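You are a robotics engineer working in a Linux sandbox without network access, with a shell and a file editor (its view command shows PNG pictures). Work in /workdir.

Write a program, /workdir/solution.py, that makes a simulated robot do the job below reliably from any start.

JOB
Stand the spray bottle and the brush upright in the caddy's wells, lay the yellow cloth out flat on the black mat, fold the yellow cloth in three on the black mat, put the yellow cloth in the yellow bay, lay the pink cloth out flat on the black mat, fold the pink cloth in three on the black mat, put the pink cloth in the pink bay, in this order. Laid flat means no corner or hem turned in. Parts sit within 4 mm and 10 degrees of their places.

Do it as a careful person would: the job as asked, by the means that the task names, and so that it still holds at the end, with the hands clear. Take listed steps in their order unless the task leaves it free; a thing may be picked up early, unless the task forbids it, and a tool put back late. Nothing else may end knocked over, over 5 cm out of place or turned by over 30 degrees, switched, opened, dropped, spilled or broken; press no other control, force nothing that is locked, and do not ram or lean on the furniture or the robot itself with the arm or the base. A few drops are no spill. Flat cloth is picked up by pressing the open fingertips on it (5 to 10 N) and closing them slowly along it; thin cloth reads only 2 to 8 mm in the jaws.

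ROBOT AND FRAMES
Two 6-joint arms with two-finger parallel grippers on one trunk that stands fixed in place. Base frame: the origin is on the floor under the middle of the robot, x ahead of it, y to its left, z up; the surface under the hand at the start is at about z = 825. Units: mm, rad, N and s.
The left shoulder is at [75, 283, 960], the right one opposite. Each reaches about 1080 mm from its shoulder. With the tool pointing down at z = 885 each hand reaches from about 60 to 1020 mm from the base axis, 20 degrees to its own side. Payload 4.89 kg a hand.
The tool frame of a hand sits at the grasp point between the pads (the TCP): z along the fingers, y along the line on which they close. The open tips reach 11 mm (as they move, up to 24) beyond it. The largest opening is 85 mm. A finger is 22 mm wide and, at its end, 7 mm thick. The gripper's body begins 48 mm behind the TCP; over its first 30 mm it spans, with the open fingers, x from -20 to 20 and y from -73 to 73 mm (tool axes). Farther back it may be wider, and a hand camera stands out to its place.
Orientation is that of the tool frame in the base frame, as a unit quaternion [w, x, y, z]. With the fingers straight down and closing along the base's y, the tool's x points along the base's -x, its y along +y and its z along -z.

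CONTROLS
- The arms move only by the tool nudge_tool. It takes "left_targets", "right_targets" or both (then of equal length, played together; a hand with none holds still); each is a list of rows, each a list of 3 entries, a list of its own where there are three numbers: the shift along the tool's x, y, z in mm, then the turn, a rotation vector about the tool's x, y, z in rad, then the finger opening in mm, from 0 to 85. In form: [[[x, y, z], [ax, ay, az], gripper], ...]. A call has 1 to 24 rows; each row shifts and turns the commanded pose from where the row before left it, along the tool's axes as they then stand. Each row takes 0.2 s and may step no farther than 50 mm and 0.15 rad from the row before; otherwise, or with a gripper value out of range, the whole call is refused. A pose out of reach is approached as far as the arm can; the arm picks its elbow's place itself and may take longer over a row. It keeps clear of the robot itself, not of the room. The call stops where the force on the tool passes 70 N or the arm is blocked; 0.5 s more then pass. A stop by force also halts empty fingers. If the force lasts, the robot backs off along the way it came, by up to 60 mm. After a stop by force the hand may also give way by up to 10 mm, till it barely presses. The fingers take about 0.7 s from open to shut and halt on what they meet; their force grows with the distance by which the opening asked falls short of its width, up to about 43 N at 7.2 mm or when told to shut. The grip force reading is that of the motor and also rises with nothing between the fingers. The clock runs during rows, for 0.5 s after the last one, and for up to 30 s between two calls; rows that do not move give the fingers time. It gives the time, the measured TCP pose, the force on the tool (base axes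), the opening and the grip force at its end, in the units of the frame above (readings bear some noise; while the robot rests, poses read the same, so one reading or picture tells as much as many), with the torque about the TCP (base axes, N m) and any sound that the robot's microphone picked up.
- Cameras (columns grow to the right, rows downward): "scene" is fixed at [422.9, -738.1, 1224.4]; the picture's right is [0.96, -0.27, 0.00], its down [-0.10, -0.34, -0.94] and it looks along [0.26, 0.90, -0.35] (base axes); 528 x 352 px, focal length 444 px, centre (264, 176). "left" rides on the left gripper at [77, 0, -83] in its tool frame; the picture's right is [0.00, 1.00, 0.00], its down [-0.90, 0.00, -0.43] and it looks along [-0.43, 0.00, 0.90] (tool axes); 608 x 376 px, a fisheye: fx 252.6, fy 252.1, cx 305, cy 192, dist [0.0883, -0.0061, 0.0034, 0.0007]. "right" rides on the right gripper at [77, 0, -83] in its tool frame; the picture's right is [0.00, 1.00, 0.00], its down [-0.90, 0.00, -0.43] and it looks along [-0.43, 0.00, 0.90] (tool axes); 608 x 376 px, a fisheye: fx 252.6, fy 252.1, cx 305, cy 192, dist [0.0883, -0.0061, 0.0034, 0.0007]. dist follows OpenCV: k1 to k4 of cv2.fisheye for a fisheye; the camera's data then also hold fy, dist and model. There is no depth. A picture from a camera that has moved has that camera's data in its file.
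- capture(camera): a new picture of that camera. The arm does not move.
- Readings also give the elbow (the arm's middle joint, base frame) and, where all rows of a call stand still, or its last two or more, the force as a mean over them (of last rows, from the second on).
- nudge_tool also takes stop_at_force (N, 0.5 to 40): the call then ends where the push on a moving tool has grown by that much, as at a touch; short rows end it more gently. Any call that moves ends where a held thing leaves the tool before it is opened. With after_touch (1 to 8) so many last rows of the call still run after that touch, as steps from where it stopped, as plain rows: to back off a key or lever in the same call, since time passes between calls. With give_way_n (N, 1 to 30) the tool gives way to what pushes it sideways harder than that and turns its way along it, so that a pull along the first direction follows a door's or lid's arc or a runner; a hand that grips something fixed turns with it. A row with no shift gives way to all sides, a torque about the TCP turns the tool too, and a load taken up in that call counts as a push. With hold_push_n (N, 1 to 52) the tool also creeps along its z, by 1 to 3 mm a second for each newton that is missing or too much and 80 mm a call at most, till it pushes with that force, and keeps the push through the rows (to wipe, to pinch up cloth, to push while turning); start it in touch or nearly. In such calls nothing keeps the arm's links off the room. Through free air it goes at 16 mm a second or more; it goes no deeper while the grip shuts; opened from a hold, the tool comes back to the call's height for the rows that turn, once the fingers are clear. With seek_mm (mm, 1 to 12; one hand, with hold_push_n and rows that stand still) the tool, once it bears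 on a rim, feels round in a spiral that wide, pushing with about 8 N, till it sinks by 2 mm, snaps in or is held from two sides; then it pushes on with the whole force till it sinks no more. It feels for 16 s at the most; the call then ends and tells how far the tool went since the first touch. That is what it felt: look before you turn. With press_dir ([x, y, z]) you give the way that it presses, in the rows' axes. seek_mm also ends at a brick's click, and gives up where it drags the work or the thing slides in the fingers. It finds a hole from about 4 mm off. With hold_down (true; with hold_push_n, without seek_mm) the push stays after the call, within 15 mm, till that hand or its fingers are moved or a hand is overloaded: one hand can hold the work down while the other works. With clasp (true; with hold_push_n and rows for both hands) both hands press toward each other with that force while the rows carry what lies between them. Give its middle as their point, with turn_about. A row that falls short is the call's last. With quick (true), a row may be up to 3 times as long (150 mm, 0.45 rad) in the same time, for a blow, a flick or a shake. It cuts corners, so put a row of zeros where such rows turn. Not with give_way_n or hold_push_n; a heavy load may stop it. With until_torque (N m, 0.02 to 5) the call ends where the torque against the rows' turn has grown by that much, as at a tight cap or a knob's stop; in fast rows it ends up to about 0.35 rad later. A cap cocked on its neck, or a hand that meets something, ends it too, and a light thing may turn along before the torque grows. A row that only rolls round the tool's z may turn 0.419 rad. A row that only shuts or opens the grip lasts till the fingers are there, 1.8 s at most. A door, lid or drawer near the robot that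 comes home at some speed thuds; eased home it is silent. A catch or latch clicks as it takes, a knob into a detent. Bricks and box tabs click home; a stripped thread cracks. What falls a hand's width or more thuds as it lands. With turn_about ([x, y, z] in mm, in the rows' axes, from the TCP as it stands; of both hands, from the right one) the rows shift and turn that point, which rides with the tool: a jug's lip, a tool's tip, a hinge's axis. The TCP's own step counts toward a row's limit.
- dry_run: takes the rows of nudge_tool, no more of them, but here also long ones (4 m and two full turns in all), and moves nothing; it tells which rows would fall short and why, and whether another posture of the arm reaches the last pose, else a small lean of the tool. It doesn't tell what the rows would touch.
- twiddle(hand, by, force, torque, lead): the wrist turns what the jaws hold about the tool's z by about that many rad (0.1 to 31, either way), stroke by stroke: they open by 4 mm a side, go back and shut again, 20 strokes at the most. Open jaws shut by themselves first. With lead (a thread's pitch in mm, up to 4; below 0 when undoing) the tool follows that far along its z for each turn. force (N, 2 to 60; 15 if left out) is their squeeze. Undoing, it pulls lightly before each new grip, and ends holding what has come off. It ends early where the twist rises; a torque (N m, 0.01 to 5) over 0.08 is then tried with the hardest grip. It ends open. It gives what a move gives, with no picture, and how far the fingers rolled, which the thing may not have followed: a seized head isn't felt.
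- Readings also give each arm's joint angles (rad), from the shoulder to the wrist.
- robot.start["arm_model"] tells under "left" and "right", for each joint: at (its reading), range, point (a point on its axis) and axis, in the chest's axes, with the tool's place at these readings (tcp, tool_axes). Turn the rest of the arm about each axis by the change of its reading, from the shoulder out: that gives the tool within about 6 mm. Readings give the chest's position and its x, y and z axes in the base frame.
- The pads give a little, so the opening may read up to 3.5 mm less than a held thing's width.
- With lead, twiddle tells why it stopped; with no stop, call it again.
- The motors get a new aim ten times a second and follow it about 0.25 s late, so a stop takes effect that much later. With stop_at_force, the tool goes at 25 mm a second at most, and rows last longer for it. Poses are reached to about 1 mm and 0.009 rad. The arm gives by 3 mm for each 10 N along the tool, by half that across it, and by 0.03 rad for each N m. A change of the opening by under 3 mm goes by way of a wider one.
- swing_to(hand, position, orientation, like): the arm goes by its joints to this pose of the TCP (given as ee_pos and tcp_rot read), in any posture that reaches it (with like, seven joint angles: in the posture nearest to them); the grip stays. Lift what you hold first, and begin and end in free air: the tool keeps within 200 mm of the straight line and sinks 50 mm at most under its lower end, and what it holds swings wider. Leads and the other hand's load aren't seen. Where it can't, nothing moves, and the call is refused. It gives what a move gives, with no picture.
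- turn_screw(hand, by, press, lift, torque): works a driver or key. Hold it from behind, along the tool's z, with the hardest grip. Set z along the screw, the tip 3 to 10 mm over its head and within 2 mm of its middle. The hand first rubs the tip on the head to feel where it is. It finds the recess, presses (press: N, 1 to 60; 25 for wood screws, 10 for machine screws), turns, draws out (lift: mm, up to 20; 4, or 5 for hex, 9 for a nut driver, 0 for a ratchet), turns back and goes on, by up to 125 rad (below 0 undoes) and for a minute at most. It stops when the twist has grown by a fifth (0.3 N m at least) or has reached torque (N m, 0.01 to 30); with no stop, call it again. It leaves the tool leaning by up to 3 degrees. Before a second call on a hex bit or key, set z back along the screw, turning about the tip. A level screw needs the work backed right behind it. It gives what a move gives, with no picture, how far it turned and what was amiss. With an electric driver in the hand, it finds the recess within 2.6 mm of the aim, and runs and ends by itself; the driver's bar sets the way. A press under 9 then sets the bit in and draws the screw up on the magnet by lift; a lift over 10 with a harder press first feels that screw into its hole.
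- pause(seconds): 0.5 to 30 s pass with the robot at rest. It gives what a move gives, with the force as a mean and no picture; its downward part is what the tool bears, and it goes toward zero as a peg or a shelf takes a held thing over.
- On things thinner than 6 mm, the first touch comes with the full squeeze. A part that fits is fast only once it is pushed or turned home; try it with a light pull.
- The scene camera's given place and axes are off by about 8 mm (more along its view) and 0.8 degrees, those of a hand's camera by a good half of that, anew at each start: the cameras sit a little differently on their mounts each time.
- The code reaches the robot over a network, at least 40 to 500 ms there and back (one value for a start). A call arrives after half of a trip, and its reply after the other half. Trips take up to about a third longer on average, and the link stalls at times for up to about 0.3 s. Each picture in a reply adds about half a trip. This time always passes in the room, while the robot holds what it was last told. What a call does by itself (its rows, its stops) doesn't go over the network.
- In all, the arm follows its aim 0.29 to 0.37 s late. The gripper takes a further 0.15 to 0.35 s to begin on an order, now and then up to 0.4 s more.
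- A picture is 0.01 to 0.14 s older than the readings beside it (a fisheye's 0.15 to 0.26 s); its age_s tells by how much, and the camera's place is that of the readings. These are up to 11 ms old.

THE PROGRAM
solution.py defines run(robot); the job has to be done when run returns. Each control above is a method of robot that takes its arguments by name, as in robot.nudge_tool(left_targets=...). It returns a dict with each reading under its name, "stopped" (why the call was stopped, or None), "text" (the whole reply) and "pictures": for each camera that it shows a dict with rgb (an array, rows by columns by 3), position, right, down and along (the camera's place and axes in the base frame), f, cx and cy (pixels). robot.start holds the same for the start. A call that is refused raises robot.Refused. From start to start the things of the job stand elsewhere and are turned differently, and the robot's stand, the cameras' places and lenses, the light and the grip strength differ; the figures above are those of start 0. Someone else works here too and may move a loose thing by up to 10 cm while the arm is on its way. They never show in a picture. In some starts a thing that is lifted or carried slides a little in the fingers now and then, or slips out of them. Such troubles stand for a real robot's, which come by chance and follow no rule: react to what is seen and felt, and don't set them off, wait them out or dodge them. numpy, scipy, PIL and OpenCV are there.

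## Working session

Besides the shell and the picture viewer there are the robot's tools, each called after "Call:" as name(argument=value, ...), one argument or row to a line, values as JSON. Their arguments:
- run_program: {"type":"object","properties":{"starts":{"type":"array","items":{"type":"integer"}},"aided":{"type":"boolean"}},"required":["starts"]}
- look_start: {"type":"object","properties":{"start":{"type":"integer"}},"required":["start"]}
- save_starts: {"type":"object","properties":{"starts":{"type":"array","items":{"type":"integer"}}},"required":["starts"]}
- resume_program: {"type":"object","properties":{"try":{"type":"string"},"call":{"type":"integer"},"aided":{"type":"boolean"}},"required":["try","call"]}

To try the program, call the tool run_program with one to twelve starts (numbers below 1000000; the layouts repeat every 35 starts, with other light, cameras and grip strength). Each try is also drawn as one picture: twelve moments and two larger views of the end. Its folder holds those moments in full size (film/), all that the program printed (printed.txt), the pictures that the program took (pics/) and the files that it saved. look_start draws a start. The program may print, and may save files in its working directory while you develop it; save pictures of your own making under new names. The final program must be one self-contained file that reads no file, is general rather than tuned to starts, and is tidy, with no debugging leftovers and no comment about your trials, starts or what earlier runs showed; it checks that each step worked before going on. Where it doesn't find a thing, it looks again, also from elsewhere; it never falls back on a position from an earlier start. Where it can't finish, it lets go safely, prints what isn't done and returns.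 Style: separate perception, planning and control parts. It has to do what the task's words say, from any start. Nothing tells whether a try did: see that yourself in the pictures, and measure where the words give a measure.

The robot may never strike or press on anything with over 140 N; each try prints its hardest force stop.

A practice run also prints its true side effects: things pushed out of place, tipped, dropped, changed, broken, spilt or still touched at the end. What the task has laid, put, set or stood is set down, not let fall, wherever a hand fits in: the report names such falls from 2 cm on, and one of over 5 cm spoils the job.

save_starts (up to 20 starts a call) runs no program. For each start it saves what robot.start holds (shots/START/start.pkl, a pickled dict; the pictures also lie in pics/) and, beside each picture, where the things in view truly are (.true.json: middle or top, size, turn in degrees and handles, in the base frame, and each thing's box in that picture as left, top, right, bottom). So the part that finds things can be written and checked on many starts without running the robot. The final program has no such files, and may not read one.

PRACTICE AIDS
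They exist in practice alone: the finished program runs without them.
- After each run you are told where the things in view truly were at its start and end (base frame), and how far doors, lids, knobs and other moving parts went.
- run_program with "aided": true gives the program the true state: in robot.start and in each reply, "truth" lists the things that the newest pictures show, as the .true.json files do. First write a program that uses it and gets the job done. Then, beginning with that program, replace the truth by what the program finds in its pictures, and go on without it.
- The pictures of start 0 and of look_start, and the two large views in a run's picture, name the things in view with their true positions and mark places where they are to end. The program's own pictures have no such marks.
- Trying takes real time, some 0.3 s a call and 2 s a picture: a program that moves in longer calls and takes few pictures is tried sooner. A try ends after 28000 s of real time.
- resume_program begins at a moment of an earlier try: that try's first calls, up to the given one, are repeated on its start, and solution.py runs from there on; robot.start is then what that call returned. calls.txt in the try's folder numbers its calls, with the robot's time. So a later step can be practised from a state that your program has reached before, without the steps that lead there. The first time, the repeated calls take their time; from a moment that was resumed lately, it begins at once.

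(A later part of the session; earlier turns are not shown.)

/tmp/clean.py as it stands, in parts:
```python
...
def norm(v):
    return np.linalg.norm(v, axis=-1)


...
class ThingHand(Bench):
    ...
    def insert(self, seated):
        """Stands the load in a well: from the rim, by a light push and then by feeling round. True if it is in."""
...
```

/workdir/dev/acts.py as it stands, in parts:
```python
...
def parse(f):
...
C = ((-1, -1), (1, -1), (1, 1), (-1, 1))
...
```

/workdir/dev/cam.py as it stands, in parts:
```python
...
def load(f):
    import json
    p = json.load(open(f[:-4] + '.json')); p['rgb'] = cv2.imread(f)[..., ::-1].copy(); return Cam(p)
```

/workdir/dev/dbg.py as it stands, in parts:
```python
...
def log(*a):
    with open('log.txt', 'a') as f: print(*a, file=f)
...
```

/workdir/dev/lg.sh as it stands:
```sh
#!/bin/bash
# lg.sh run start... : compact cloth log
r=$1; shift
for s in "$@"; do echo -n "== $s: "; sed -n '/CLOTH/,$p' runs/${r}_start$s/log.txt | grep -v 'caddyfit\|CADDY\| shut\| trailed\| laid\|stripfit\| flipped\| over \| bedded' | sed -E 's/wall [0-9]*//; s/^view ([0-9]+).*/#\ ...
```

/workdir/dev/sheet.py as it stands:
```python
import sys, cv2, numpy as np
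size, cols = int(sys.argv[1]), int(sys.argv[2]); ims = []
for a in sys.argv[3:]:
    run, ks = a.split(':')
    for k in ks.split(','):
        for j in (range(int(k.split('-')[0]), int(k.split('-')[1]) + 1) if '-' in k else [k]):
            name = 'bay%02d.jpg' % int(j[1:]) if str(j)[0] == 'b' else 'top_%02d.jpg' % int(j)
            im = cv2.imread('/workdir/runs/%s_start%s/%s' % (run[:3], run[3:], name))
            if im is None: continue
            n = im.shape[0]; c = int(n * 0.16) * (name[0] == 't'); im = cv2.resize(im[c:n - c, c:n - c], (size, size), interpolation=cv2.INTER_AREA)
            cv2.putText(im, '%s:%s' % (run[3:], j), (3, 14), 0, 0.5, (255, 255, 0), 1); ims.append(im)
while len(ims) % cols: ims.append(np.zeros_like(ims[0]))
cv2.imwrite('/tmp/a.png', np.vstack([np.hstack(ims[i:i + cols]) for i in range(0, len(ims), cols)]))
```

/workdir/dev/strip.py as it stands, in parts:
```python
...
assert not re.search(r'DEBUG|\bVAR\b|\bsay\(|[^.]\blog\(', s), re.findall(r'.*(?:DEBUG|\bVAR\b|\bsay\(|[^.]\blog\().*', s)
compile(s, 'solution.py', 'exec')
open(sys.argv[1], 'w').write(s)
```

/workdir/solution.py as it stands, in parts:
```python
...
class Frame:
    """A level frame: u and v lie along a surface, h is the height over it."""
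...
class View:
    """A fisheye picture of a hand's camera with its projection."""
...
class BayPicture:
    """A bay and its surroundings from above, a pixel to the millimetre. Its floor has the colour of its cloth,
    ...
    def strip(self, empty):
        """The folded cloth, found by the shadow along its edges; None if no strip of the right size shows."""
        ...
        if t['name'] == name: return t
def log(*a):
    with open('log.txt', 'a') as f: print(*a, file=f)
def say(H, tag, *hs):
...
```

View /tmp/a.png

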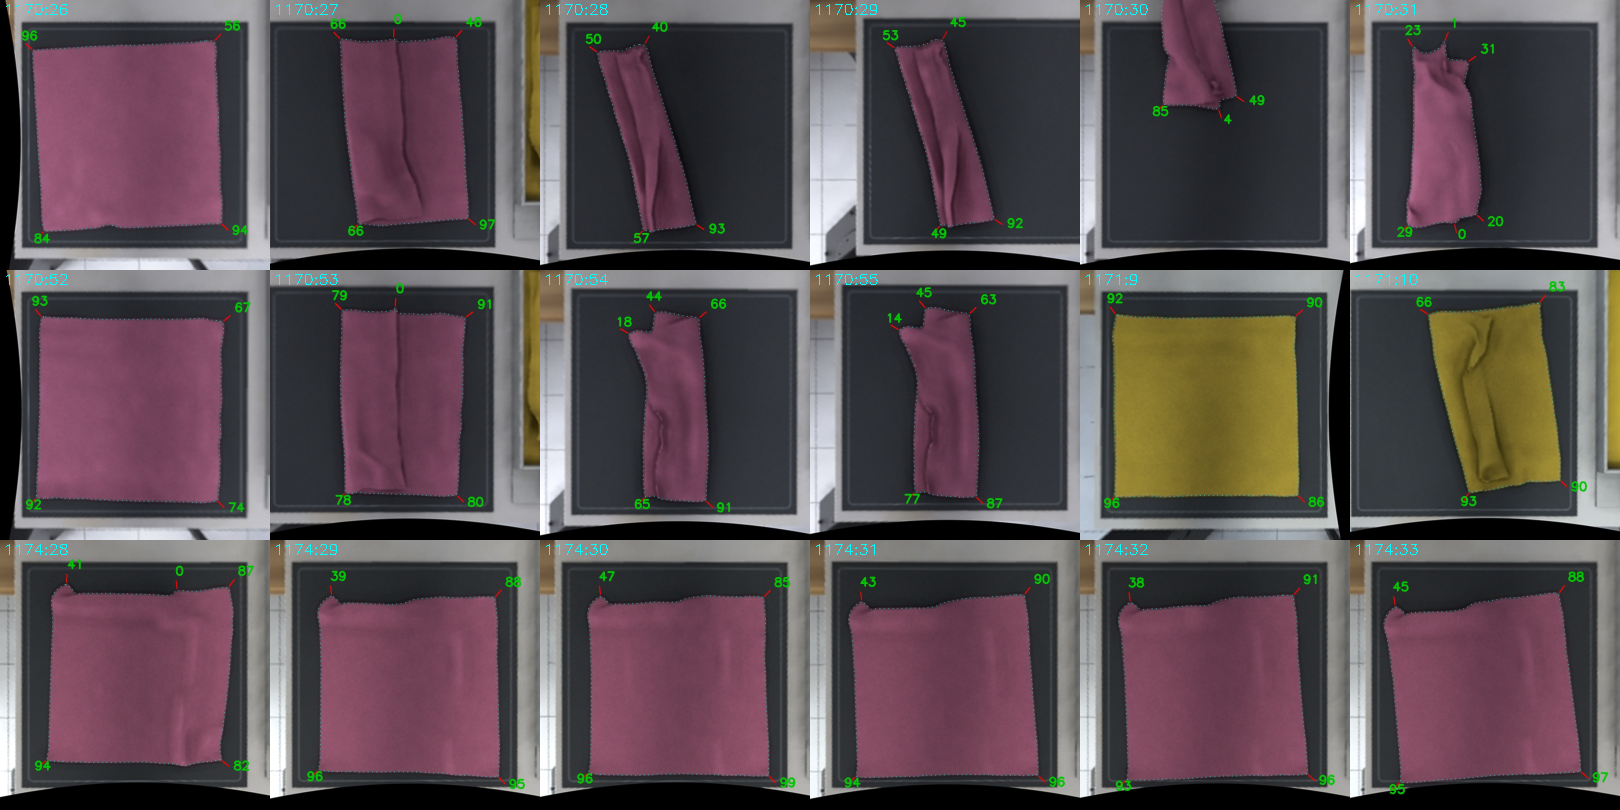

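```bash
cd /workdir; W=60 dev/lg.sh 021 1172 | sed 's/.*FETCH/FETCH/' | cut -c1-3000; python3 dev/sheet.py 200 8 0211172:26-57
```

```text
FETCH [353 -22];p 2.0 ;#26;ONE 0.87 0.0;p 1.9 ;#27;DIAG 0.45 d 202 [-1 -0] QQ 0.0;p 2.3 ;T224;#28;#29;#30;DIAG 0.77 d 199 [-1 -0] QQ 0.0; !! GAP -1 t 725.8; !! GAP -1 t 729.4;p 2.5 ; !! GAP 2 t 730.6;T242;#31;SECOND 0.42 d 138 [1 0] QP 0.0;p 2.7 ;T145;#32;HEM 0.93 [90 81] 0.89] [0 1] PP; !! SHORT stopped in row 2 right hand: the held thing left t;stopped in row 2 right hand: the held thing left the tool; t;p 3.7 0.0 ;RETRY right 0.26 1;p 3.8 ; !! GAP 5 t 806.7; !! GAP 9 t 809.9;T164; !! GAP 8 t 811.4; !! GAP 8 t 815.6; !! GAP 8 t 817.0; !! GAP 7 t 819.0; !! GAP 7 t 822.6; !! GAP 9 t 823.9;#34;ONE 0.82 0.0;p 3.9 ;#35;#36;#37;#38;ONE 0.52 0.0;p 6.4 ;#39;#40;SECOND 0.55 d 122 [-0 -1] QP 14.0; !! GAP 9 t 935.4;p 5.7 ;T132; !! GAP 10 t 949.7; !! GAP 10 t 958.3;#41;ONE 0.58 0.0;p 2.8 ;#42;#43;#44;#45;ONE 0.0 0.0;p 3.3 ;#46;ONE 0.39 0.0;p 1.5 ;#47;ONE 0.0 0.0;p 2.2 ;#48;ONE 0.29 0.0;p 1.6 ;#49;ONE 0.29 0.0;p 3.4 ;#50;ONE 0.0 0.0;p 3.3 ;#51;ONE 0.0 0.0;p 1.4 ;#52;ONE 0.56 0.0;p 2.2 ;#53;#54;DIAG 0.6 d 200 [-1 -0] QQ 0.0;p 4.8 ;T239;#55;SECOND 0.01 d 151 [1 0] PP 14.0;p 4.3 ;T162; !! GAP 6 t 1351.3; !! GAP 3 t 1356.5; !! GAP 4 t 1358.1; !! GAP 3 t 1360.1; !! GAP 7 t 1363.7; !! GAP 8 t 1368.4; !! GAP 7 t 1369.6;#56;#57;ONE 0.4 0.0;p 3.2 ;FAILED it has taken too long;CLOTH pink;FAILED it has taken too long;PASS t 1411.7 ;END t 1412.7 ;
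```

View /tmp/a.png

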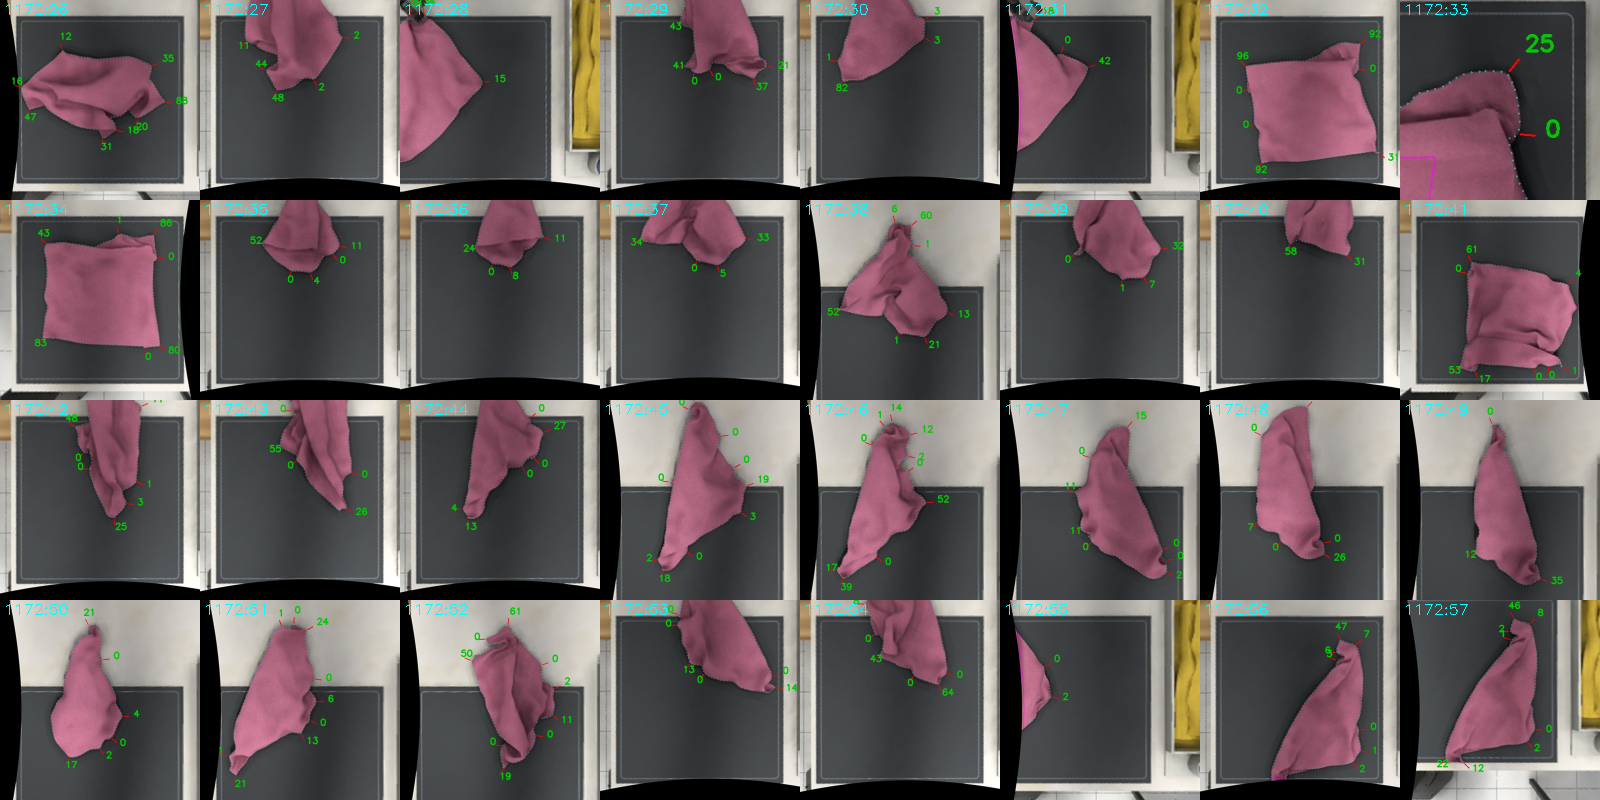

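```bash
cd /workdir; cat dev/e15.py; for s in 1156 1158 1163 1165; do W=42 dev/lg.sh 020 $s | sed 's/.*FLAT None t [0-9.]* ;\(.*FORCED\)/\1/' | grep -o 'FORCED.*' | cut -c1-700; echo; done; grep -l "grip=1\.\|grip=2\.[0-9])" dev/e*.py old/src*/*.py 2>/dev/null | head
```

```text
DROP = {}
def DEBUG_setup():
    rng = np.random.default_rng(VAR)
    DROP[THINGS[VAR % 2].name] = rng.uniform(0.15, 0.97)
    FORCE.append(('yellow', ['fold-1', 'fold1', 'hang', 'bay', 'lose left', 'lose right', 'bay'][VAR % 7]))
    if VAR % 3 == 0: FORCE.append(('yellow', 'scoop'))
    log('PLAN', DROP, FORCE)
def DEBUG_colours(): return ['yellow']
def DEBUG_drop(job, thing, poses):
    if thing.name not in DROP: return poses
    k = int(DROP.pop(thing.name) * len(poses)); log('DROPPING at', job.mat.local(poses[k].p).round())
    return poses[:k] + [p._replace(grip=thing.width + 6.0) for p in (poses[k:] + poses[-1:] * 4)[:4]] + (poses[k + 4:] or poses[-1:]) + poses[-1:] * 3
FORCED scoop;#19;#20;AGAIN [12.4 10.7] [86 251] -6.0 5.0 True T;STRIP;p 2.3 3.6 ;#21;#22;AGAIN [23 3.5] [85 251] -9.4 6.5 True TRUE;STRIP;p 3.5 3.7 ; hoisted 3.5 3.7 ;HANG [-14 8] TRUE [92.7 54.5 84 ] top 137 ;FORCED lose left;#23;ONE 0.95 0.0;p 3.3 ;#24;#25;SECOND 0.97 d 165 [-0 -1] QP 0.0;p 3.2 ;T187;#26;#27;HEM 0.86 [109 -96] 0.76] [-0 -1] PP;p 2.8 5.5 ;T195;#28;ONE 0.93 0.0;p 2.8 ;#29;DIAG 0.45 d 241 [-1 -0] QQ 0.0;p 4.1 ;T250;#30;SECOND 0.87 d 174 [1 0] PP 0.0;p 2.9 ;T180;#31;HEM 0.91 [80 -84] 0.67] [-0 -1] PP; !! SHORT stopped in row 2 right hand: the;stopped in row 2 right hand: the held thin;p 2.1 0.1 ;RETRY right 0.46 1;p 2.5 ;T184;#33;#34;B[1 29 -3 4][44 15 93 96] m27.7 c374 .893 ;

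FORCED scoop;#15;#16;AGAIN [-25.2 9.9] [87 250] 8.2 5.5 True TR;STRIP;p 3.5 3.2 ; hoisted 3.5 3.2 ;HANG [0 68] TRUE [89.6 60.6 70 ] top 121 1; strip Stripcentre=[9.5 2.5] angle=0.0 [14;INBAY [9.5 2.5] 0.0 0 TRUE [7.6 7.1 8 ] to;FORCED bay;FETCH [232 -22];p 2.3 ;#17;#18;HEM 0.56 [52 40] 0.97] [-0 -1] PP;p 2.9 0.0 ;RETRY right 0.44 1;p 0.1 ;#20;SECOND 0.73 d 157 [-0 -1] PP 0.0;p 3.2 ; !! GAP -5 t 589.5; !! GAP 1 t 592.4;T209;#21;ONE 0.62 0.0;p 2.4 ;#22;DIAG 0.98 d 254 [-1 -0] QQ 0.0;p 2.2 ;T250;#23;SECOND 0.74 d 189 [0 1] PP 0.0;p 2.2 ;T191;#24;B[11 1 3 5][86 98 90 55] m11.0 c690 .905 T;SL;#25;#26;B[5 2 4 1][88 97 0 85] m6.4 c0 .989 TRUE [;UNROLL 1 1 False;#27;#28;B[5 2 12 1][90 98 0 83] m11.3

FORCED bay;FETCH [232 145];p 2.3 ;#19;ONE 0.55 0.0;p 1.8 ;#20;SECOND 0.77 d 115 [-0 -1] QP 28.0;p 3.0 ;T112;#21;HEM 0.65 [71 -0] 0.95] [0 1] PP;p 1.7 1.7 ;T166; !! GAP 10 t 728.0; !! GAP 10 t 732.2; !! GAP 9 t 739.9;#22;B[0 13 9 41][88 4 68 0] m28.9 c62 .932 TRU;UNROLL 1 -1 True;#23;B[5 -3 10 33][90 69 63 1] m23.1 c0 .920 TR;UNROLL -1 1 False;#24;B[3 -3 9 68][87 67 62 0] m59.9 c583 .825 T;HEM 0.61 [108 -98] 0.67] [1 0] PP;p 2.4 2.8 ;T199;#25;B[1 3 2 12][91 86 88 4] m8.8 c0 .997 TRUE ;UNROLL -1 1 False;#26;B[2 2 2 25][88 82 84 1] m17.6 c0 .983 TRUE;UNROLL -1 1 False;#27;B[2 2 2 61][94 87 89 0] m44.1 c836 .919 TR;HEM 0.89 [109 -113] 0.86] [1 0] PP;p 2.1 2.8 ;T205;#28;#29;B[1 1 3 14][89 89 94 3

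FORCED fold1;#22;HEM 0.98 [15 -101] 0.83] [1 0] PP;p 1.9 2.5 ;T198;#23;ONE 0.85 0.0;p 3.3 ;#24;DIAG 0.78 d 229 [-1 -0] QQ 0.0;p 2.9 ;T248;#25;#26;DIAG 0.59 d 243 [-1 -0] QQ 0.0;p 2.7 ;T250;#27;#28;DIAG 0.57 d 221 [-1 -0] QQ 0.0;p 3.6 ;T244;#29;#30;#31;ONE 0.58 0.0;p 1.8 ; !! SHORT stopped in row 21 left hand: the;stopped in row 21 left hand: the held thin;#32;#33;ONE 0.29 0.0;p 3.7 ;#34;ONE 0.46 0.0;p 11.2 ;#35;#36;SECOND 0.69 d 168 [-0 -1] QP 14.0;p 2.5 ;T183;#37;B[15 5 3 20][46 87 76 3] m23.5 c924 .885 T;SL;#38;#39;B[17 6 0 18][47 86 58 2] m24.4 c1288 .913 ;UNROLL -1 1 False;#40;B[12 4 1 30][50 87 60 21] m23.2 c1625 .882;UNROLL -1 1 True;#41;B[2 -4 8 5][96 78 61 10] m10.5 c37 .881 TR;HEM 0
```

```bash
cd /workdir; cat dev/corners.py; cat dev/acts.py | head -40; python3 dev/corners.py 019 020 021 | tail -130
```

```text
import pickle, cv2, numpy as np, sys
rows = pickle.load(open('/tmp/unroll.pkl', 'rb')); C = np.array(((-1, -1), (1, -1), (1, 1), (-1, 1)))
def crop(run, k, j):
    im = cv2.imread('runs/%s_start%s/top_%02d.jpg' % (run[:3], run[3:], k))
    h = cv2.cvtColor(im, cv2.COLOR_BGR2HSV); m = (((h[..., 0] > 17) & (h[..., 0] < 35) & (h[..., 1] > 110)) | ((h[..., 0] > 150) & (h[..., 1] > 55))) & (h[..., 2] > 60); m[:240] = 0; m[840:] = 0; m[:, :240] = 0; m[:, 840:] = 0; ys, xs = np.nonzero(m); c = np.array([np.percentile(xs, [5, 95]).mean(), np.percentile(ys, [5, 95]).mean()])
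    p = c + C[j] * (1, -1) * 185; im = cv2.getRectSubPix(im, (200, 200), tuple(p))
    im = np.ascontiguousarray(np.rot90(im, (2, 1, 0, 3)[j])); im = cv2.resize(im, (140, 140), interpolation=cv2.INTER_AREA)
    return cv2.convertScaleAbs(im, alpha=1.35, beta=-15)
top = sys.argv[1] == '1'; ims = []
for r in sorted([r for r in rows if r[0] == top and r[7]], key=lambda r: not r[1]):
    im = np.hstack([crop(r[2], r[3], r[4]), crop(r[2], r[7][0], r[4]), np.full((140, 6, 3), 255, np.uint8)]); cv2.putText(im, '%s:%d %s' % (r[2][3:], r[3], 'OK' * r[1]), (2, 134), 0, .45, (255, 0, 0), 1); ims.append(im)
ims = ims[:54]
while len(ims) % 6: ims.append(0 * ims[0])
cv2.imwrite('/tmp/a.png', np.vstack([np.hstack(ims[i:i + 6]) for i in range(0, len(ims), 6)]))
import re, glob, sys, numpy as np
def parse(f):
    ev = []; k = 0
    for l in open(f):
        l = l.replace('np.float64', '').replace('array', '')
        if l.startswith('view'): k = int(l.split()[1]); ev.append(('view', k))
        elif l.startswith('BOX'):
            g = re.findall(r'\[([^\]]*)\]', l); num = lambda s: np.array([float(x) for x in s.replace(',', ' ').split()])
            m = re.search(r'\] ([\d.]+) cr (\d+) A ([\d.]+)', l)
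            if m: ev.append(('BOX', dict(k=k, c=num(g[0]), size=num(g[1]), miss=num(g[2]), trust=num(g[3]), misfit=float(m[1]), cr=int(m[2]), A=float(m[3]), line=l)))
        elif re.match('COMB|UNROLL|SLIDE|HEM|ONE|DIAG|SECOND|FLAT|FOLDED|CLOTH|FAILED', l): ev.append((l.split()[0], l))
    return ev
C = ((-1, -1), (1, -1), (1, 1), (-1, 1))
if __name__ == '__main__':
    rows = []
    for f in sorted(glob.glob('runs/01[6-9]_*/log.txt') + glob.glob('runs/02*/log.txt')):
        ev = [e for e in parse(f) if e[0] != 'view']
        for i, e in enumerate(ev[:-1]):
            if e[0] == 'UNROLL' and ev[i - 1][0] == 'BOX':
                s = eval(re.search(r'\(.*\)', e[1])[0]); j = C.index(s); b = ev[i - 1][1]; a = ev[i + 1][1] if ev[i + 1][0] == 'BOX' else None
                top = 'True' in e[1]
                rows.append((top, bool(a and a['trust'][j] >= 45), f[5:8] + f[14:18], b['k'], j, int(b['miss'][j]), int(b['trust'][j]), a and (a['k'], int(a['miss'][j]), int(a['trust'][j]))))
    for top in (False, True):
        R = [r for r in rows if r[0] == top]; print('top', top, len(R), sum(r[1] for r in R))
        for ok in (True, False): print('  ', ok, ' '.join('%s:%d/%d m%d t%d>%s;' % (*r[2:7], r[7] and '%d,%d' % r[7][1:]) for r in R if r[1] == ok))
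    import pickle; pickle.dump(rows, open('/tmp/unroll.pkl', 'wb'))
```

```bash
cd /workdir; cat > dev/ears.py <<'E'
import sys, glob, re, numpy as np
sys.path.insert(0, 'dev')
from acts import parse, C
# every blunt corner's history: missing/trust/true height, and the action after it
for f in sorted(sum((glob.glob('runs/%s_*/log.txt' % r) for r in sys.argv[1:]), [])):
    ev = [e for e in parse(f) if e[0] != 'view']
    for j in range(4):
        out = []; on = False
        for i, e in enumerate(ev):
            if e[0] == 'BOX':
                b = e[1]; z = '?'
                if 'top' in b['line']:
                    c = np.array([[float(x) for x in p.split(',')] for p in b['line'].split('top')[1].split()[1:]])
                    tip = b['c'] + np.array(C[j]) * b['size'] / 2
                    k = np.argmin(np.linalg.norm(c[:, :2] - tip, axis=1)); z = '%d@%d' % (c[k, 2], np.linalg.norm(c[k, :2] - tip))
                if b['trust'][j] < 30: out.append('#%d m%d z%s' % (b['k'], b['miss'][j], z)); on = True
                elif on: out.append('OK |'); on = False
            elif on and e[0] in ('UNROLL', 'COMB'):
                s = eval(re.search(r'\(.*\)', e[1])[0])
                out.append(('[%s%s]' % (e[0][0], 'top' if 'True' in e[1] else 'und')) if s == C[j] else '.')
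            elif on and e[0] in ('HEM', 'ONE', 'SLIDE', 'FLAT'):
                out.append(e[0][0])
                if e[0] in ('ONE', 'FLAT'): on = False; out.append('|')
        s = ' '.join(out)
        if '[' in s: print(f[5:8], f[14:18], j, s[:420])
E
python3 dev/ears.py 019 020 021
```

```text
019 1121 0 #10 m5 z1@17 S #11 m9 z1@17 [Uund] OK |
019 1123 1 #25 m7 z8@30 S #26 m0 z10@6 [Uund] OK |
019 1129 1 #8 m5 z1@27 S #9 m-6 z13@6 [Uund] #10 m-5 z6@6 [Uund] #11 m-3 z7@4 H OK |
019 1129 3 #25 m35 z13@46 [Utop] #27 m19 z9@35 H #28 m12 z1@12 [Uund] #29 m20 z1@20 [Utop] OK |
019 1142 0 #24 m7 z1@19 [Uund] #26 m9 z2@19 [Uund] #28 m12 z1@23 H OK | #32 m1 z2@7 [Uund] OK |
019 1142 1 #22 m7 z2@29 [Utop] OK |
019 1148 2 #19 m17 z2@25 S #21 m7 z5@11 [Utop] OK |
019 1152 2 #14 m-1 z2@2 S #15 m-4 z5@6 [Uund] OK |
020 1156 1 #34 m29 z12@35 S OK | #36 m18 z22@33 [Utop] #38 m-5 z15@24 [Uund] #40 m-4 z13@23 H OK |
020 1156 2 #10 m12 z13@27 [Utop] OK | #41 m1 z1@14 [Utop] OK |
020 1157 2 #10 m5 z1@11 [Uund] OK |
020 1158 2 #26 m4 z4@13 [Uund] #28 m12 z2@14 [Utop] #30 m-3 z3@18 H OK |
020 1159 0 #60 m1 z5@2 S OK | #111 m14 z1@16 [Uund] OK |
020 1159 1 #51 m19 z1@18 [Uund] #52 m45 z1@45 . OK |
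020 1159 2 #54 m9 z1@9 [Uund] OK |
020 1159 3 #33 m24 z8@29 S #35 m23 z8@28 [Utop] OK | #38 m12 z12@16 [Utop] #40 m3 z12@8 H #42 m21 z11@38 S #43 m12 z12@32 [Utop] #44 m4 z12@23 [Utop] OK | #46 m5 z12@21 H #48 m8 z13@28 [Utop] #49 m5 z12@22 [Utop] #50 m5 z12@24 H #51 m10 z12@20 . #52 m10 z13@20 [Utop] OK | #66 m10 z11@17 O | #120 m8 z8@9 [Utop] OK |
020 1160 0 #17 m3 z3@34 [Uund] #19 m2 z3@31 . OK |
020 1160 1 #37 m36 z13@42 S #39 m32 z6@33 [Uund] #40 m75 z1@78 H OK | #42 m6 z1@11 [Uund] OK | #44 m4 z4@11 [Uund] #45 m11 z1@14 O | #47 m12 z1@16 S #48 m16 z1@15 [Uund] #49 m38 z1@40 . #50 m12 z2@21 [Uund] #51 m26 z1@24 O |
020 1160 2 #14 m8 z12@17 S #15 m-3 z13@20 H #17 m7 z1@29 . #19 m7 z1@29 [Uund] #21 m9 z2@24 [Uund] OK | #25 m9 z2@23 O | #39 m7 z7@8 . #40 m12 z8@12 H OK |
020 1160 3 #41 m9 z1@9 S #42 m9 z2@15 . #43 m8 z2@14 [Utop] #44 m3 z1@14 . #45 m3 z1@13 O | #47 m6 z1@16 S #48 m10 z1@12 . #49 m9 z1@12 [Utop] #50 m4 z1@9 . #51 m5 z2@9 O |
020 1161 1 #24 m-2 z8@16 S OK | #43 m-2 z1@20 [Uund] #44 m-2 z1@23 [Uund] #45 m-1 z1@23 O | #64 m0 z6@1 O |
020 1162 0 #22 m6 z1@10 [Uund] OK |
020 1162 2 #30 m1 z1@2 [Uund] #31 m2 z1@2 [Utop] OK |
020 1162 3 #16 m4 z1@9 [Uund] OK |
020 1163 1 #22 m13 z1@16 [Utop] OK |
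020 1163 3 #22 m41 z3@57 . #23 m33 z6@53 [Uund] #24 m68 z19@99 H #25 m12 z1@17 [Uund] #26 m25 z1@30 [Uund] #27 m61 z3@63 H #29 m14 z1@16 [Utop] OK |
020 1165 1 #42 m12 z1@15 [Uund] #43 m35 z1@35 . #44 m26 z1@27 [Utop] #46 m1 z1@2 O | #174 m45 z1@57 S #175 m34 z1@50 [Utop] #176 m16 z1@41 H OK | #197 m36 z3@40 [Uund] #199 m80 z14@106 O |
020 1165 2 #62 m5 z1@22 [Uund] OK | #66 m9 z1@14 [Uund] #67 m20 z1@22 [Utop] #68 m-17 z1@18 O | #153 m12 z4@12 [Uund] OK |
020 1165 3 #37 m20 z1@28 S #39 m18 z1@21 [Uund] #40 m30 z7@35 [Utop] #41 m5 z2@8 H #42 m11 z2@17 . #43 m12 z2@17 [Uund] #44 m31 z1@32 . #46 m16 z1@17 O | #62 m15 z1@43 . #63 m14 z1@44 [Uund] #64 m24 z1@27 [Utop] #65 m10 z5@29 H OK | #68 m13 z1@15 O | #124 m33 z3@35 [Utop] #126 m20 z10@24 H #127 m26 z10@44 [Utop] #129 m16 z8@32 [Utop] #131 m5 z7@20 H #132 m23 z9@41 [Utop] #134 m19 z7@33 H #135 m24 z9@38 [Utop] #136 m16 z9@30 H #
020 1166 0 #58 m11 z3@25 [Uund] #60 m13 z3@30 [Uund] #62 m19 z3@39 H OK |
020 1166 2 #75 m-4 z1@3 [Uund] OK |
020 1166 3 #64 m20 z1@24 [Uund] OK |
021 1168 0 #21 m14 z10@20 S #22 m18 z10@25 [Utop] #23 m3 z6@9 [Ctop] #24 m2 z7@8 [Ctop] #25 m2 z17@9 H #26 m5 z7@16 [Utop] #27 m5 z7@9 [Ctop] #28 m2 z7@10 H OK | #30 m7 z8@13 [Utop] OK |
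021 1171 2 #8 m-1 z14@2 S OK | #12 m1 z8@9 S #13 m5 z1@5 [Utop] OK | #22 m12 z6@27 S OK | #31 m16 z6@22 S OK | #49 m3 z1@4 F |
021 1173 0 #32 m6 z1@13 [Uund] #33 m11 z1@14 [Uund] OK | #50 m14 z1@15 S #51 m7 z2@6 [Utop] OK |
021 1173 2 #8 m4 z2@23 [Utop] OK | #51 m18 z1@20 . #52 m14 z1@16 [Uund] #53 m43 z1@47 [Ctop] #54 m40 z1@42 H OK | #58 m19 z4@21 [Uund] #59 m59 z1@61 [Ctop] #60 m45 z1@48 H
021 1174 1 #19 m8 z1@17 S #20 m5 z1@27 [Uund] #21 m9 z1@12 . #22 m5 z1@7 [Uund] #23 m8 z1@9 [Ctop] OK |
021 1174 3 #21 m5 z7@18 [Utop] OK |
021 1175 0 #25 m11 z3@26 S #26 m13 z2@35 H #27 m13 z3@15 [Uund] #28 m24 z3@26 H #29 m15 z2@18 [Uund] #30 m24 z3@27 H #31 m15 z4@20 F |
021 1178 1 #22 m10 z3@34 [Utop] OK |
```

```bash
cd /workdir; for s in 1172 1173; do sed -n '/CLOTH pink/,$p' runs/021_start$s/log.txt | grep -E 'strip Strip|INBAY|NUDGE|FETCH|HANG' | cut -c1-200; ls runs/021_start$s/bay*.jpg | tail -1; done; grep -h -B1 INBAY runs/020_*/log.txt | grep -v '^--' | sed 's/np.float64//; s/array//' | cut -c1-130 | paste - - | awk '{print}' | cut -c1-220 | head -30; python3 dev/sheet.py 300 5 0211172:b5,b6,b7,b8,b9 0211173:b4,b5,b6,b7,b8
```

```text
HANG [54.  8.] TRUE [91.9 38.5 68. ] top 134 89,-71,81 125,-79,80 90,166,98 24,119,5
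   strip Strip(centre=array([15.98, -8.68]), angle=np.float64(0.05235987755982989)) [ 1. 28.  9.  7.]
INBAY None 0 TRUE [ 14.1 -13.2   8. ] top 34 -24,-122,13 35,-133,15 43,112,12 -27,112,12
FETCH [353. -22.]
runs/021_start1172/bay09.jpg
HANG [64.  8.] TRUE [86.2 42.8 67. ] top 136 87,-71,68 112,-78,69 90,166,102 18,134,1
   strip Strip(centre=array([11.93, -7.07]), angle=np.float64(-0.08726646259971647)) [ 6. 24. 28. 14.]
INBAY (array([11.9, -7.1]), np.float64(-5.0)) 0 TRUE [10.2 -7.5  9. ] top 29 -28,-120,29 36,-128,15 34,114,15 -23,114,14
NUDGE
   strip Strip(centre=array([1.58, 1.42]), angle=np.float64(-0.05235987755982989)) [ 5. 29.  5. 40.]
INBAY None 0 TRUE [ 5.4 -4.3  8. ] top 30 -33,-112,30 32,-121,13 35,115,14 -30,114,1
FETCH [367. -22.]
runs/021_start1173/bay09.jpg
   strip Strip(centre=([5.53, 0.81]), angle=(-0.03490658503988659)) [ 3. 61. 54. 62.]	INBAY (([5.5, 0.8]), (-2.0)) 0 TRUE [5.4 0.6 8. ] top 33 -31,-112,1 39,-123,10 48,124,13 -39,119,23
   strip Strip(centre=([-6.49, -7.47]), angle=(0.06981317007977318)) [27. 33. 34. 42.]	INBAY (([-6.5, -7.5]), (4.0)) 0 TRUE [-5.2 -8.9  7. ] top 23 -39,-122,8 36,-119,15 26,113,3 -56,106,3
   strip Strip(centre=([-0.82, -3.55]), angle=(0.05235987755982989)) [35. 17. 42. 52.]	INBAY (([-0.8, -3.5]), (3.0)) 0 TRUE [-1.7 -5.   6. ] top 25 -32,-120,5 34,-122,15 36,115,12 -50,114,3
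   strip Strip(centre=([-2. , -2.5]), angle=(0.0)) [26. 27. 27. 48.]	INBAY (([-2. , -2.5]), (0.0)) 0 TRUE [-0.7 -4.4  6. ] top 26 -32,-120,3 26,-128,7 41,115,1 -43,120,1
   strip Strip(centre=([-1.49,  0.53]), angle=(-0.017453292519943295)) [13. 41. 18. 45.]	INBAY (([-1.5,  0.5]), (-1.0)) 0 TRUE [-0.1 -3.1  6. ] top 25 -33,-120,4 25,-128,7 40,115,1 -40,123,2
   strip Strip(centre=([0.21, 2.99]), angle=(-0.06981317007977318)) [19. 34. 16. 44.]	INBAY (([0.2, 3. ]), (-4.0)) 0 TRUE [-1.4  5.   6. ] top 24 -45,-112,16 29,-122,1 43,124,1 -30,130,5
   strip Strip(centre=([-3.03, -0.29]), angle=(-0.06981317007977318)) [28. 24. 29. 20.]	INBAY (([-3. , -0.3]), (-4.0)) 0 TRUE [-5.3  1.3  4. ] top 23 -52,-116,10 30,-122,1 39,121,2 -36,127,2
   strip Strip(centre=([-0.91,  1.08]), angle=(-0.08726646259971647)) [30. 31. 27. 28.]	INBAY (([-0.9,  1.1]), (-5.0)) 0 TRUE [-2.6  2.3  4. ] top 21 -51,-115,11 30,-122,1 40,121,2 -35,127,2
   strip Strip(centre=([-2.06, -3.46]), angle=(-0.017453292519943295)) [17. 44. 19. 12.]	INBAY (([-2.1, -3.5]), (-1.0)) 0 TRUE [-0.9  1.7  4. ] top 22 -49,-116,12 41,-124,12 40,121,3 -35,127,2
   strip Strip(centre=([ 0.5 , -0.03]), angle=(-0.05235987755982989)) [28. 39. 17. 26.]	INBAY (([ 0.5, -0. ]), (-3.0)) 0 TRUE [-0.6  2.1  4. ] top 20 -47,-115,14 40,-124,12 39,121,1 -36,127,2
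   strip Strip(centre=([9.5, 2.5]), angle=(0.0)) [ 14.  45.  14. 108.]	INBAY (([9.5, 2.5]), (0.0)) 0 TRUE [7.6 7.1 8. ] top 22 -51,-79,1 29,-119,6 47,122,17 -31,119,9
   strip Strip(centre=([2.02, 0.39]), angle=(-0.05235987755982989)) [50. 35. 30. 41.]	INBAY (([2. , 0.4]), (-3.0)) 0 TRUE [ 1.  -3.5  6. ] top 23 -52,-112,6 42,-124,4 29,124,13 -39,124,7
   strip Strip(centre=([-6.81,  3.86]), angle=(-0.05235987755982989)) [15. 31. 26. 79.]	INBAY (([-6.8,  3.9]), (-3.0)) 0 TRUE [-4.5  1.6  5. ] top 18 -34,-123,1 24,-126,4 28,127,14 -40,136,7
   strip Strip(centre=([-1.46,  2.03]), angle=(-0.017453292519943295)) [24. 35. 32. 62.]	INBAY (([-1.5,  2. ]), (-1.0)) 0 TRUE [-0.8 -0.1  4. ] top 19 -56,-102,1 38,-120,14 27,127,15 -41,131,6
   strip Strip(centre=([-1.46,  2.53]), angle=(-0.017453292519943295)) [24. 39. 30. 72.]	INBAY (([-1.5,  2.5]), (-1.0)) 0 TRUE [-1.1 -0.   4. ] top 19 -56,-102,1 38,-120,14 27,127,15 -42,131,6
   strip Strip(centre=([7.51, 0.24]), angle=(-0.03490658503988659)) [16. 64. 24. 34.]	INBAY (([7.5, 0.2]), (-2.0)) 0 TRUE [5.4 1.6 5. ] top 20 -49,-114,8 36,-124,11 47,124,6 -33,122,8
   strip Strip(centre=([ 9.51, -0.16]), angle=(-0.06981317007977318)) [10. 70. 56. 40.]	INBAY (([ 9.5, -0.2]), (-4.0)) 0 TRUE [ 8.7 -2.5  7. ] top 33 -37,-117,10 36,-124,1 50,121,15 -29,116,13
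   strip Strip(centre=([-3.08, -0.73]), angle=(-0.08726646259971647)) [22. 47. 41. 71.]	INBAY (([-3.1, -0.7]), (-5.0)) 0 TRUE [-1.8 -2.5  5. ] top 17 -54,-114,1 18,-128,8 44,116,2 -32,119,2
   strip Strip(centre=([-1.99,  0.21]), angle=(-0.10471975511965978)) [45. 30. 27. 67.]	INBAY (([-2. ,  0.2]), (-6.0)) 0 TRUE [-0.5 -2.1  5. ] top 17 -54,-115,1 31,-124,10 44,116,1 -32,119,2
   strip Strip(centre=([ 2.47, -0.63]), angle=(-0.05235987755982989)) [26. 46. 35. 75.]	INBAY (([ 2.5, -0.6]), (-3.0)) 0 TRUE [ 2.4 -2.   5. ] top 17 -52,-115,5 36,-124,2 45,117,1 -32,120,2
   strip Strip(centre=([ 0.74, -6.98]), angle=(0.03490658503988659)) [ 9. 31. 21. 45.]	INBAY (([ 0.7, -7. ]), (2.0)) 0 TRUE [-2.1 -8.4  6. ] top 29 -40,-128,3 32,-130,17 37,115,3 -29,116,28
   strip Strip(centre=([ -4.5, -12. ]), angle=(0.0)) [18. 36. 80. 20.]	INBAY (([ -4.5, -12. ]), (0.0)) 0 TRUE [ -7.5 -10.    4. ] top 20 -46,-129,1 27,-132,1 24,113,16 -54,109,1
   strip Strip(centre=([-3.5, -6. ]), angle=(0.0)) [ 5. 47. 45. 36.]	INBAY (([-3.5, -6. ]), (0.0)) 0 TRUE [-3.9 -6.1  4. ] top 21 -46,-128,1 26,-131,10 38,115,1 -53,110,1
   strip Strip(centre=([-6.08, -4.39]), angle=(-0.017453292519943295)) [ 8. 41. 44. 27.]	INBAY (([-6.1, -4.4]), (-1.0)) 0 TRUE [-2.6 -5.3  4. ] top 19 -45,-129,1 27,-131,9 38,114,1 -53,109,1
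   strip Strip(centre=([-1.56, -3.47]), angle=(-0.017453292519943295)) [ 1. 40. 43. 23.]	INBAY (([-1.6, -3.5]), (-1.0)) 0 TRUE [-1.  -4.1  4. ] top 21 -43,-129,1 28,-130,10 46,115,15 -53,109,1
   strip Strip(centre=([1.5, 0.5]), angle=(0.0)) [21. 67. 46. 57.]	INBAY (([1.5, 0.5]), (0.0)) 0 TRUE [-1.5  0.1  6. ] top 30 -36,-121,14 39,-120,15 29,123,16 -34,122,2
   strip Strip(centre=([-0.07, -2.  ]), angle=(-0.03490658503988659)) [14. 66. 25. 64.]	INBAY (([-0.1, -2. ]), (-2.0)) 0 TRUE [-0.4 -0.4  6. ] top 27 -42,-120,8 34,-126,16 42,121,10 -41,120,5
   strip Strip(centre=([-8.15,  6.94]), angle=(-0.05235987755982989)) [53. 31. 33. 34.]	INBAY (([-8.1,  6.9]), (-3.0)) 0 TRUE [-4.7  4.7  4. ] top 17 -55,-106,3 32,-117,11 38,120,14 -33,135,15
   strip Strip(centre=([-1. ,  0.5]), angle=(0.0)) [21. 62. 46. 52.]	INBAY (([-1. ,  0.5]), (0.0)) 0 TRUE [-2.5  0.4  4. ] top 17 -42,-118,1 35,-119,1 35,120,15 -45,122,3
   strip Strip(centre=([-0.5,  1. ]), angle=(0.0)) [19. 54. 45. 51.]	INBAY (([-0.5,  1. ]), (0.0)) 0 TRUE [-2.7  0.4  4. ] top 17 -43,-118,1 35,-119,1 34,120,15 -45,122,3
```

View /tmp/a.png

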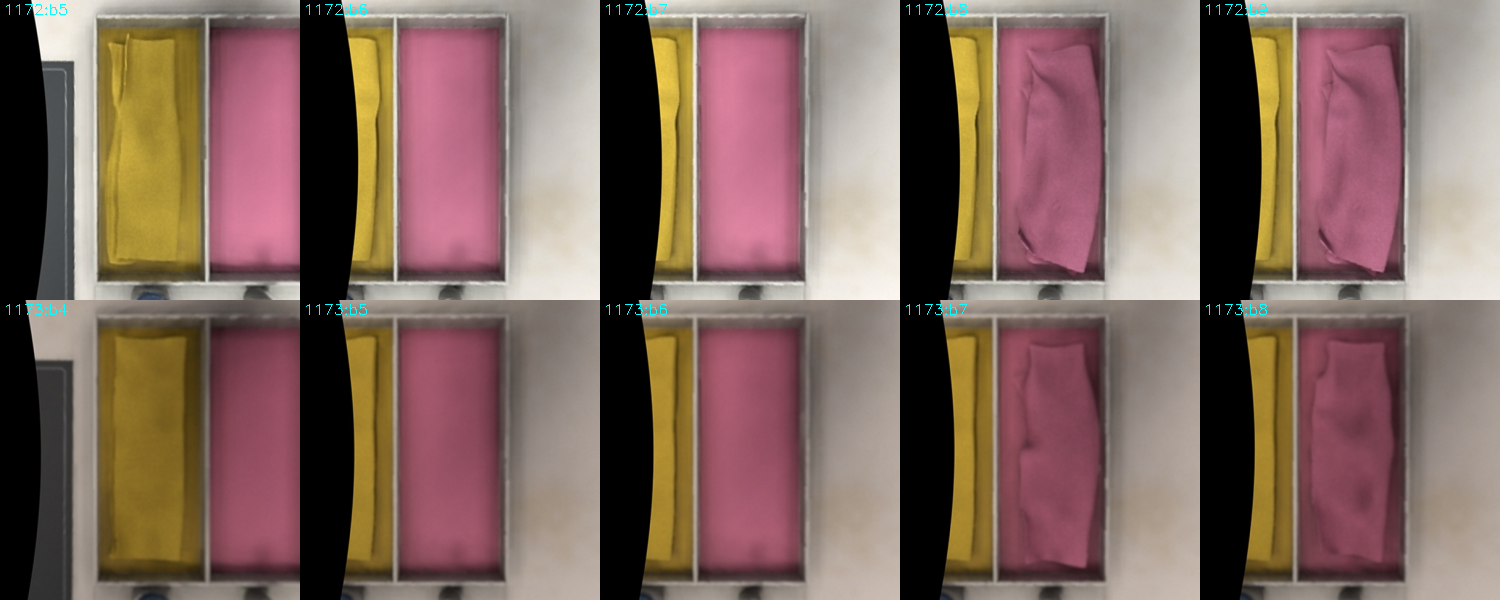

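```bash
cd /workdir; cat > /tmp/t.py <<'E'
import sys, glob, re, numpy as np
sys.path.insert(0, 'dev')
from acts import parse, C
R = []
for f in sorted(glob.glob('runs/019_*/log.txt') + glob.glob('runs/02*/log.txt')):
    for e in parse(f):
        if e[0] == 'BOX' and 'top' in e[1]['line']:
            b = e[1]; c = np.array([[float(x) for x in p.split(',')] for p in b['line'].split('top')[1].split()[1:]])
            ang = np.radians(float(b['line'].split(']')[2].split()[0])); Rm = np.array([[np.cos(ang), np.sin(ang)], [-np.sin(ang), np.cos(ang)]])
            for j in range(4):
                tip = b['c'] + (np.array(C[j]) * b['size'] / 2) @ Rm; d = np.linalg.norm(c[:, :2] - tip, axis=1); k = d.argmin()
                if b['miss'][j] < 5 and b['trust'][j] < 60 and b['A'] > 0.96 and b['misfit'] < 7.5: R.append((int(b['trust'][j]), int(b['miss'][j]), int(d[k]), int(c[k, 2]), f[5:8] + f[14:18], b['k']))
for r in sorted(R): print(r)
E
python3 /tmp/t.py
cat > /tmp/u.py <<'E'
import pickle, glob, sys
sys.path.insert(0, '.')
exec(open('solution.py').read().replace("def log(*a):\n    with open('log.txt', 'a') as f: print(*a, file=f)", "def log(*a): OUT.append(a)"))
OUT = []
def pic(f):
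    d, o, y, col, t = pickle.load(open(f, 'rb')); v = View.__new__(View); v.__dict__ = d
    return BayPicture(v, Frame(o, y)), col
for s in range(1167, 1179):
    fs = sorted(glob.glob('runs/021_start%d/bay*.pkl' % s)); a, b = pic(fs[0])[0], pic(fs[1])[0]; b.strip(a); print(s, OUT[-1][2])
E
python3 /tmp/u.py
```

```text
(0, 1, 2, 2, '0191142', 32)
(0, 4, 2, 4, '0201158', 26)
(6, 3, 13, 8, '0201165', 180)
(7, 3, 13, 6, '0211168', 23)
(10, -1, 15, 7, '0201165', 184)
(14, 2, 12, 7, '0211168', 24)
(14, 2, 13, 7, '0211168', 28)
(16, 2, 13, 9, '0201165', 179)
(21, 2, 8, 17, '0211168', 25)
(27, 4, 4, 1, '0201162', 16)
(28, 3, 4, 1, '0211171', 49)
(39, 0, 15, 7, '0211168', 32)
(39, 3, 4, 2, '0191131', 20)
(42, -4, 2, 4, '0191148', 22)
(42, 1, 1, 1, '0201157', 22)
(43, 1, 3, 1, '0191140', 10)
(48, 1, 1, 1, '0211178', 14)
(50, -5, 4, 2, '0211171', 14)
(50, -2, 4, 1, '0201156', 43)
(51, 1, 1, 1, '0201159', 123)
(52, -1, 1, 1, '0211178', 12)
(52, 2, 3, 2, '0191131', 19)
(53, 0, 1, 1, '0211178', 13)
(53, 3, 3, 1, '0201162', 24)
(53, 4, 3, 1, '0201164', 31)
(54, -4, 5, 1, '0201156', 42)
(55, 1, 0, 1, '0201159', 124)
(55, 1, 0, 1, '0201159', 126)
(55, 3, 2, 1, '0201159', 128)
(55, 4, 5, 1, '0191120', 10)
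(56, 4, 2, 1, '0201162', 26)
(57, 3, 3, 1, '0201162', 22)
(58, 4, 2, 1, '0201165', 179)
(58, 4, 3, 1, '0191121', 18)
(59, 1, 2, 1, '0211175', 11)
(59, 2, 2, 1, '0201159', 133)
1167 [1. 2. 2. 3.]
1168 [5. 2. 1. 1.]
1169 [4. 1. 5. 1.]
1170 [6. 0. 5. 0.]
1171 [4. 2. 2. 2.]
1172 [1. 8. 2. 1.]
1173 [0. 4. 6. 1.]
1174 [5. 2. 1. 1.]
1175 [11.  6.  6.  0.]
1176 [5. 0. 1. 1.]
1177 [2. 5. 3. 0.]
1178 [3. 1. 4. 1.]
```

```bash
cd /workdir; grep -A1 -E '^view (2[0-9]|3[0-3]) ' runs/021_start1168/log.txt | grep BOX | cut -c1-190; python3 - <<'E'
import cv2, numpy as np
ims = []
for k in (21,22,23,24,25,26,27,28,29,30,31,32):
    im = cv2.imread('runs/021_start1168/top_%02d.jpg' % k); c = im[660:900, 200:440].copy(); c = cv2.convertScaleAbs(c, alpha=1.4, beta=-15); cv2.putText(c, str(k), (3, 16), 0, .6, (255, 255, 0), 1); ims.append(c)
cv2.imwrite('/tmp/a.png', np.vstack([np.hstack(ims[:6]), np.hstack(ims[6:])]))
E
```

```text
BOX [-8. 15.] [233. 243.] -0.2 [14, 1, 6, 37] [7, 92, 89, 30] 26.4 cr 1100 A 0.880 TRUE [-10.8  16.5   4. ] top 26 -115,-88,10 106,-106,7 101,138,1 -107,103,1
BOX [-6. 19.] [236. 241.] -2.4 [18, -4, 11, -9] [6, 90, 86, 39] 15.5 cr 882 A 0.898 TRUE [-9.4 23.6  4. ] top 20 -112,-79,10 112,-106,5 102,138,1 -128,145,6
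BOX [-27.  15.] [242. 243.] -2.1 [3, 3, -3, 6] [7, 95, 93, 79] 5.6 cr 116 A 0.965 TRUE [-27.8  15.1   1. ] top 11 -139,-105,6 86,-109,6 101,135,1 -144,135,1
BOX [-26.  15.] [242. 243.] -1.9 [2, 4, -3, 5] [14, 96, 90, 75] 4.9 cr 50 A 0.965 TRUE [-27.8  15.1   2. ] top 17 -139,-105,7 86,-109,6 101,135,1 -144,135,1
BOX [-27.  15.] [242. 243.] -1.9 [2, 4, -3, 5] [21, 97, 93, 76] 4.5 cr 29 A 0.965 TRUE [-27.8  15.1   2. ] top 17 -145,-97,17 86,-109,6 101,135,1 -144,135,1
BOX [-5.  7.] [244. 245.] -0.6 [5, -1, 7, 4] [11, 80, 82, 75] 9.1 cr 11 A 0.977 TRUE [-4.4  5.9  2. ] top 18 -111,-115,7 113,-118,6 121,117,1 -123,130,1
BOX [-13.  -8.] [243. 244.] -1.5 [5, 3, -2, 5] [6, 87, 92, 83] 6.0 cr 55 A 0.973 TRUE [-13.6  -7.5   1. ] top 12 -125,-129,7 102,-130,6 113,114,1 -130,115,1
BOX [-13.  -8.] [243. 244.] -1.4 [2, 3, -2, 5] [14, 88, 92, 84] 5.6 cr 10 A 0.972 TRUE [-13.6  -7.5   1. ] top 18 -124,-128,7 102,-130,6 113,114,1 -130,115,1
BOX [5. 3.] [243. 238.] 1.0 [2, 1, 2, 4] [40, 85, 70, 23] 15.8 cr 101 A 0.928 TRUE [4.8 6.6 3. ] top 18 -102,-114,7 127,-113,5 115,134,1 -115,119,1
BOX [ 5. -0.] [248. 243.] 1.9 [7, 3, 1, 5] [5, 91, 66, 10] 8.4 cr 53 A 0.980 TRUE [4.8 1.  2. ] top 15 -115,-109,8 129,-117,5 123,127,1 -117,118,1
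BOX [ 4. -2.] [242. 242.] 1.2 [-3, 4, -2, 6] [40, 93, 67, 68] 5.6 cr 0 A 0.960 TRUE [ 2.7 -1.1  2. ] top 18 -108,-121,18 122,-118,4 123,126,1 -120,110,1
BOX [ 4. -1.] [245. 245.] 1.0 [0, 1, 2, 1] [39, 94, 68, 84] 3.2 cr 16 A 0.990 TRUE [3.4 1.  2. ] top 19 -101,-125,7 127,-120,2 123,125,1 -121,120,1
```

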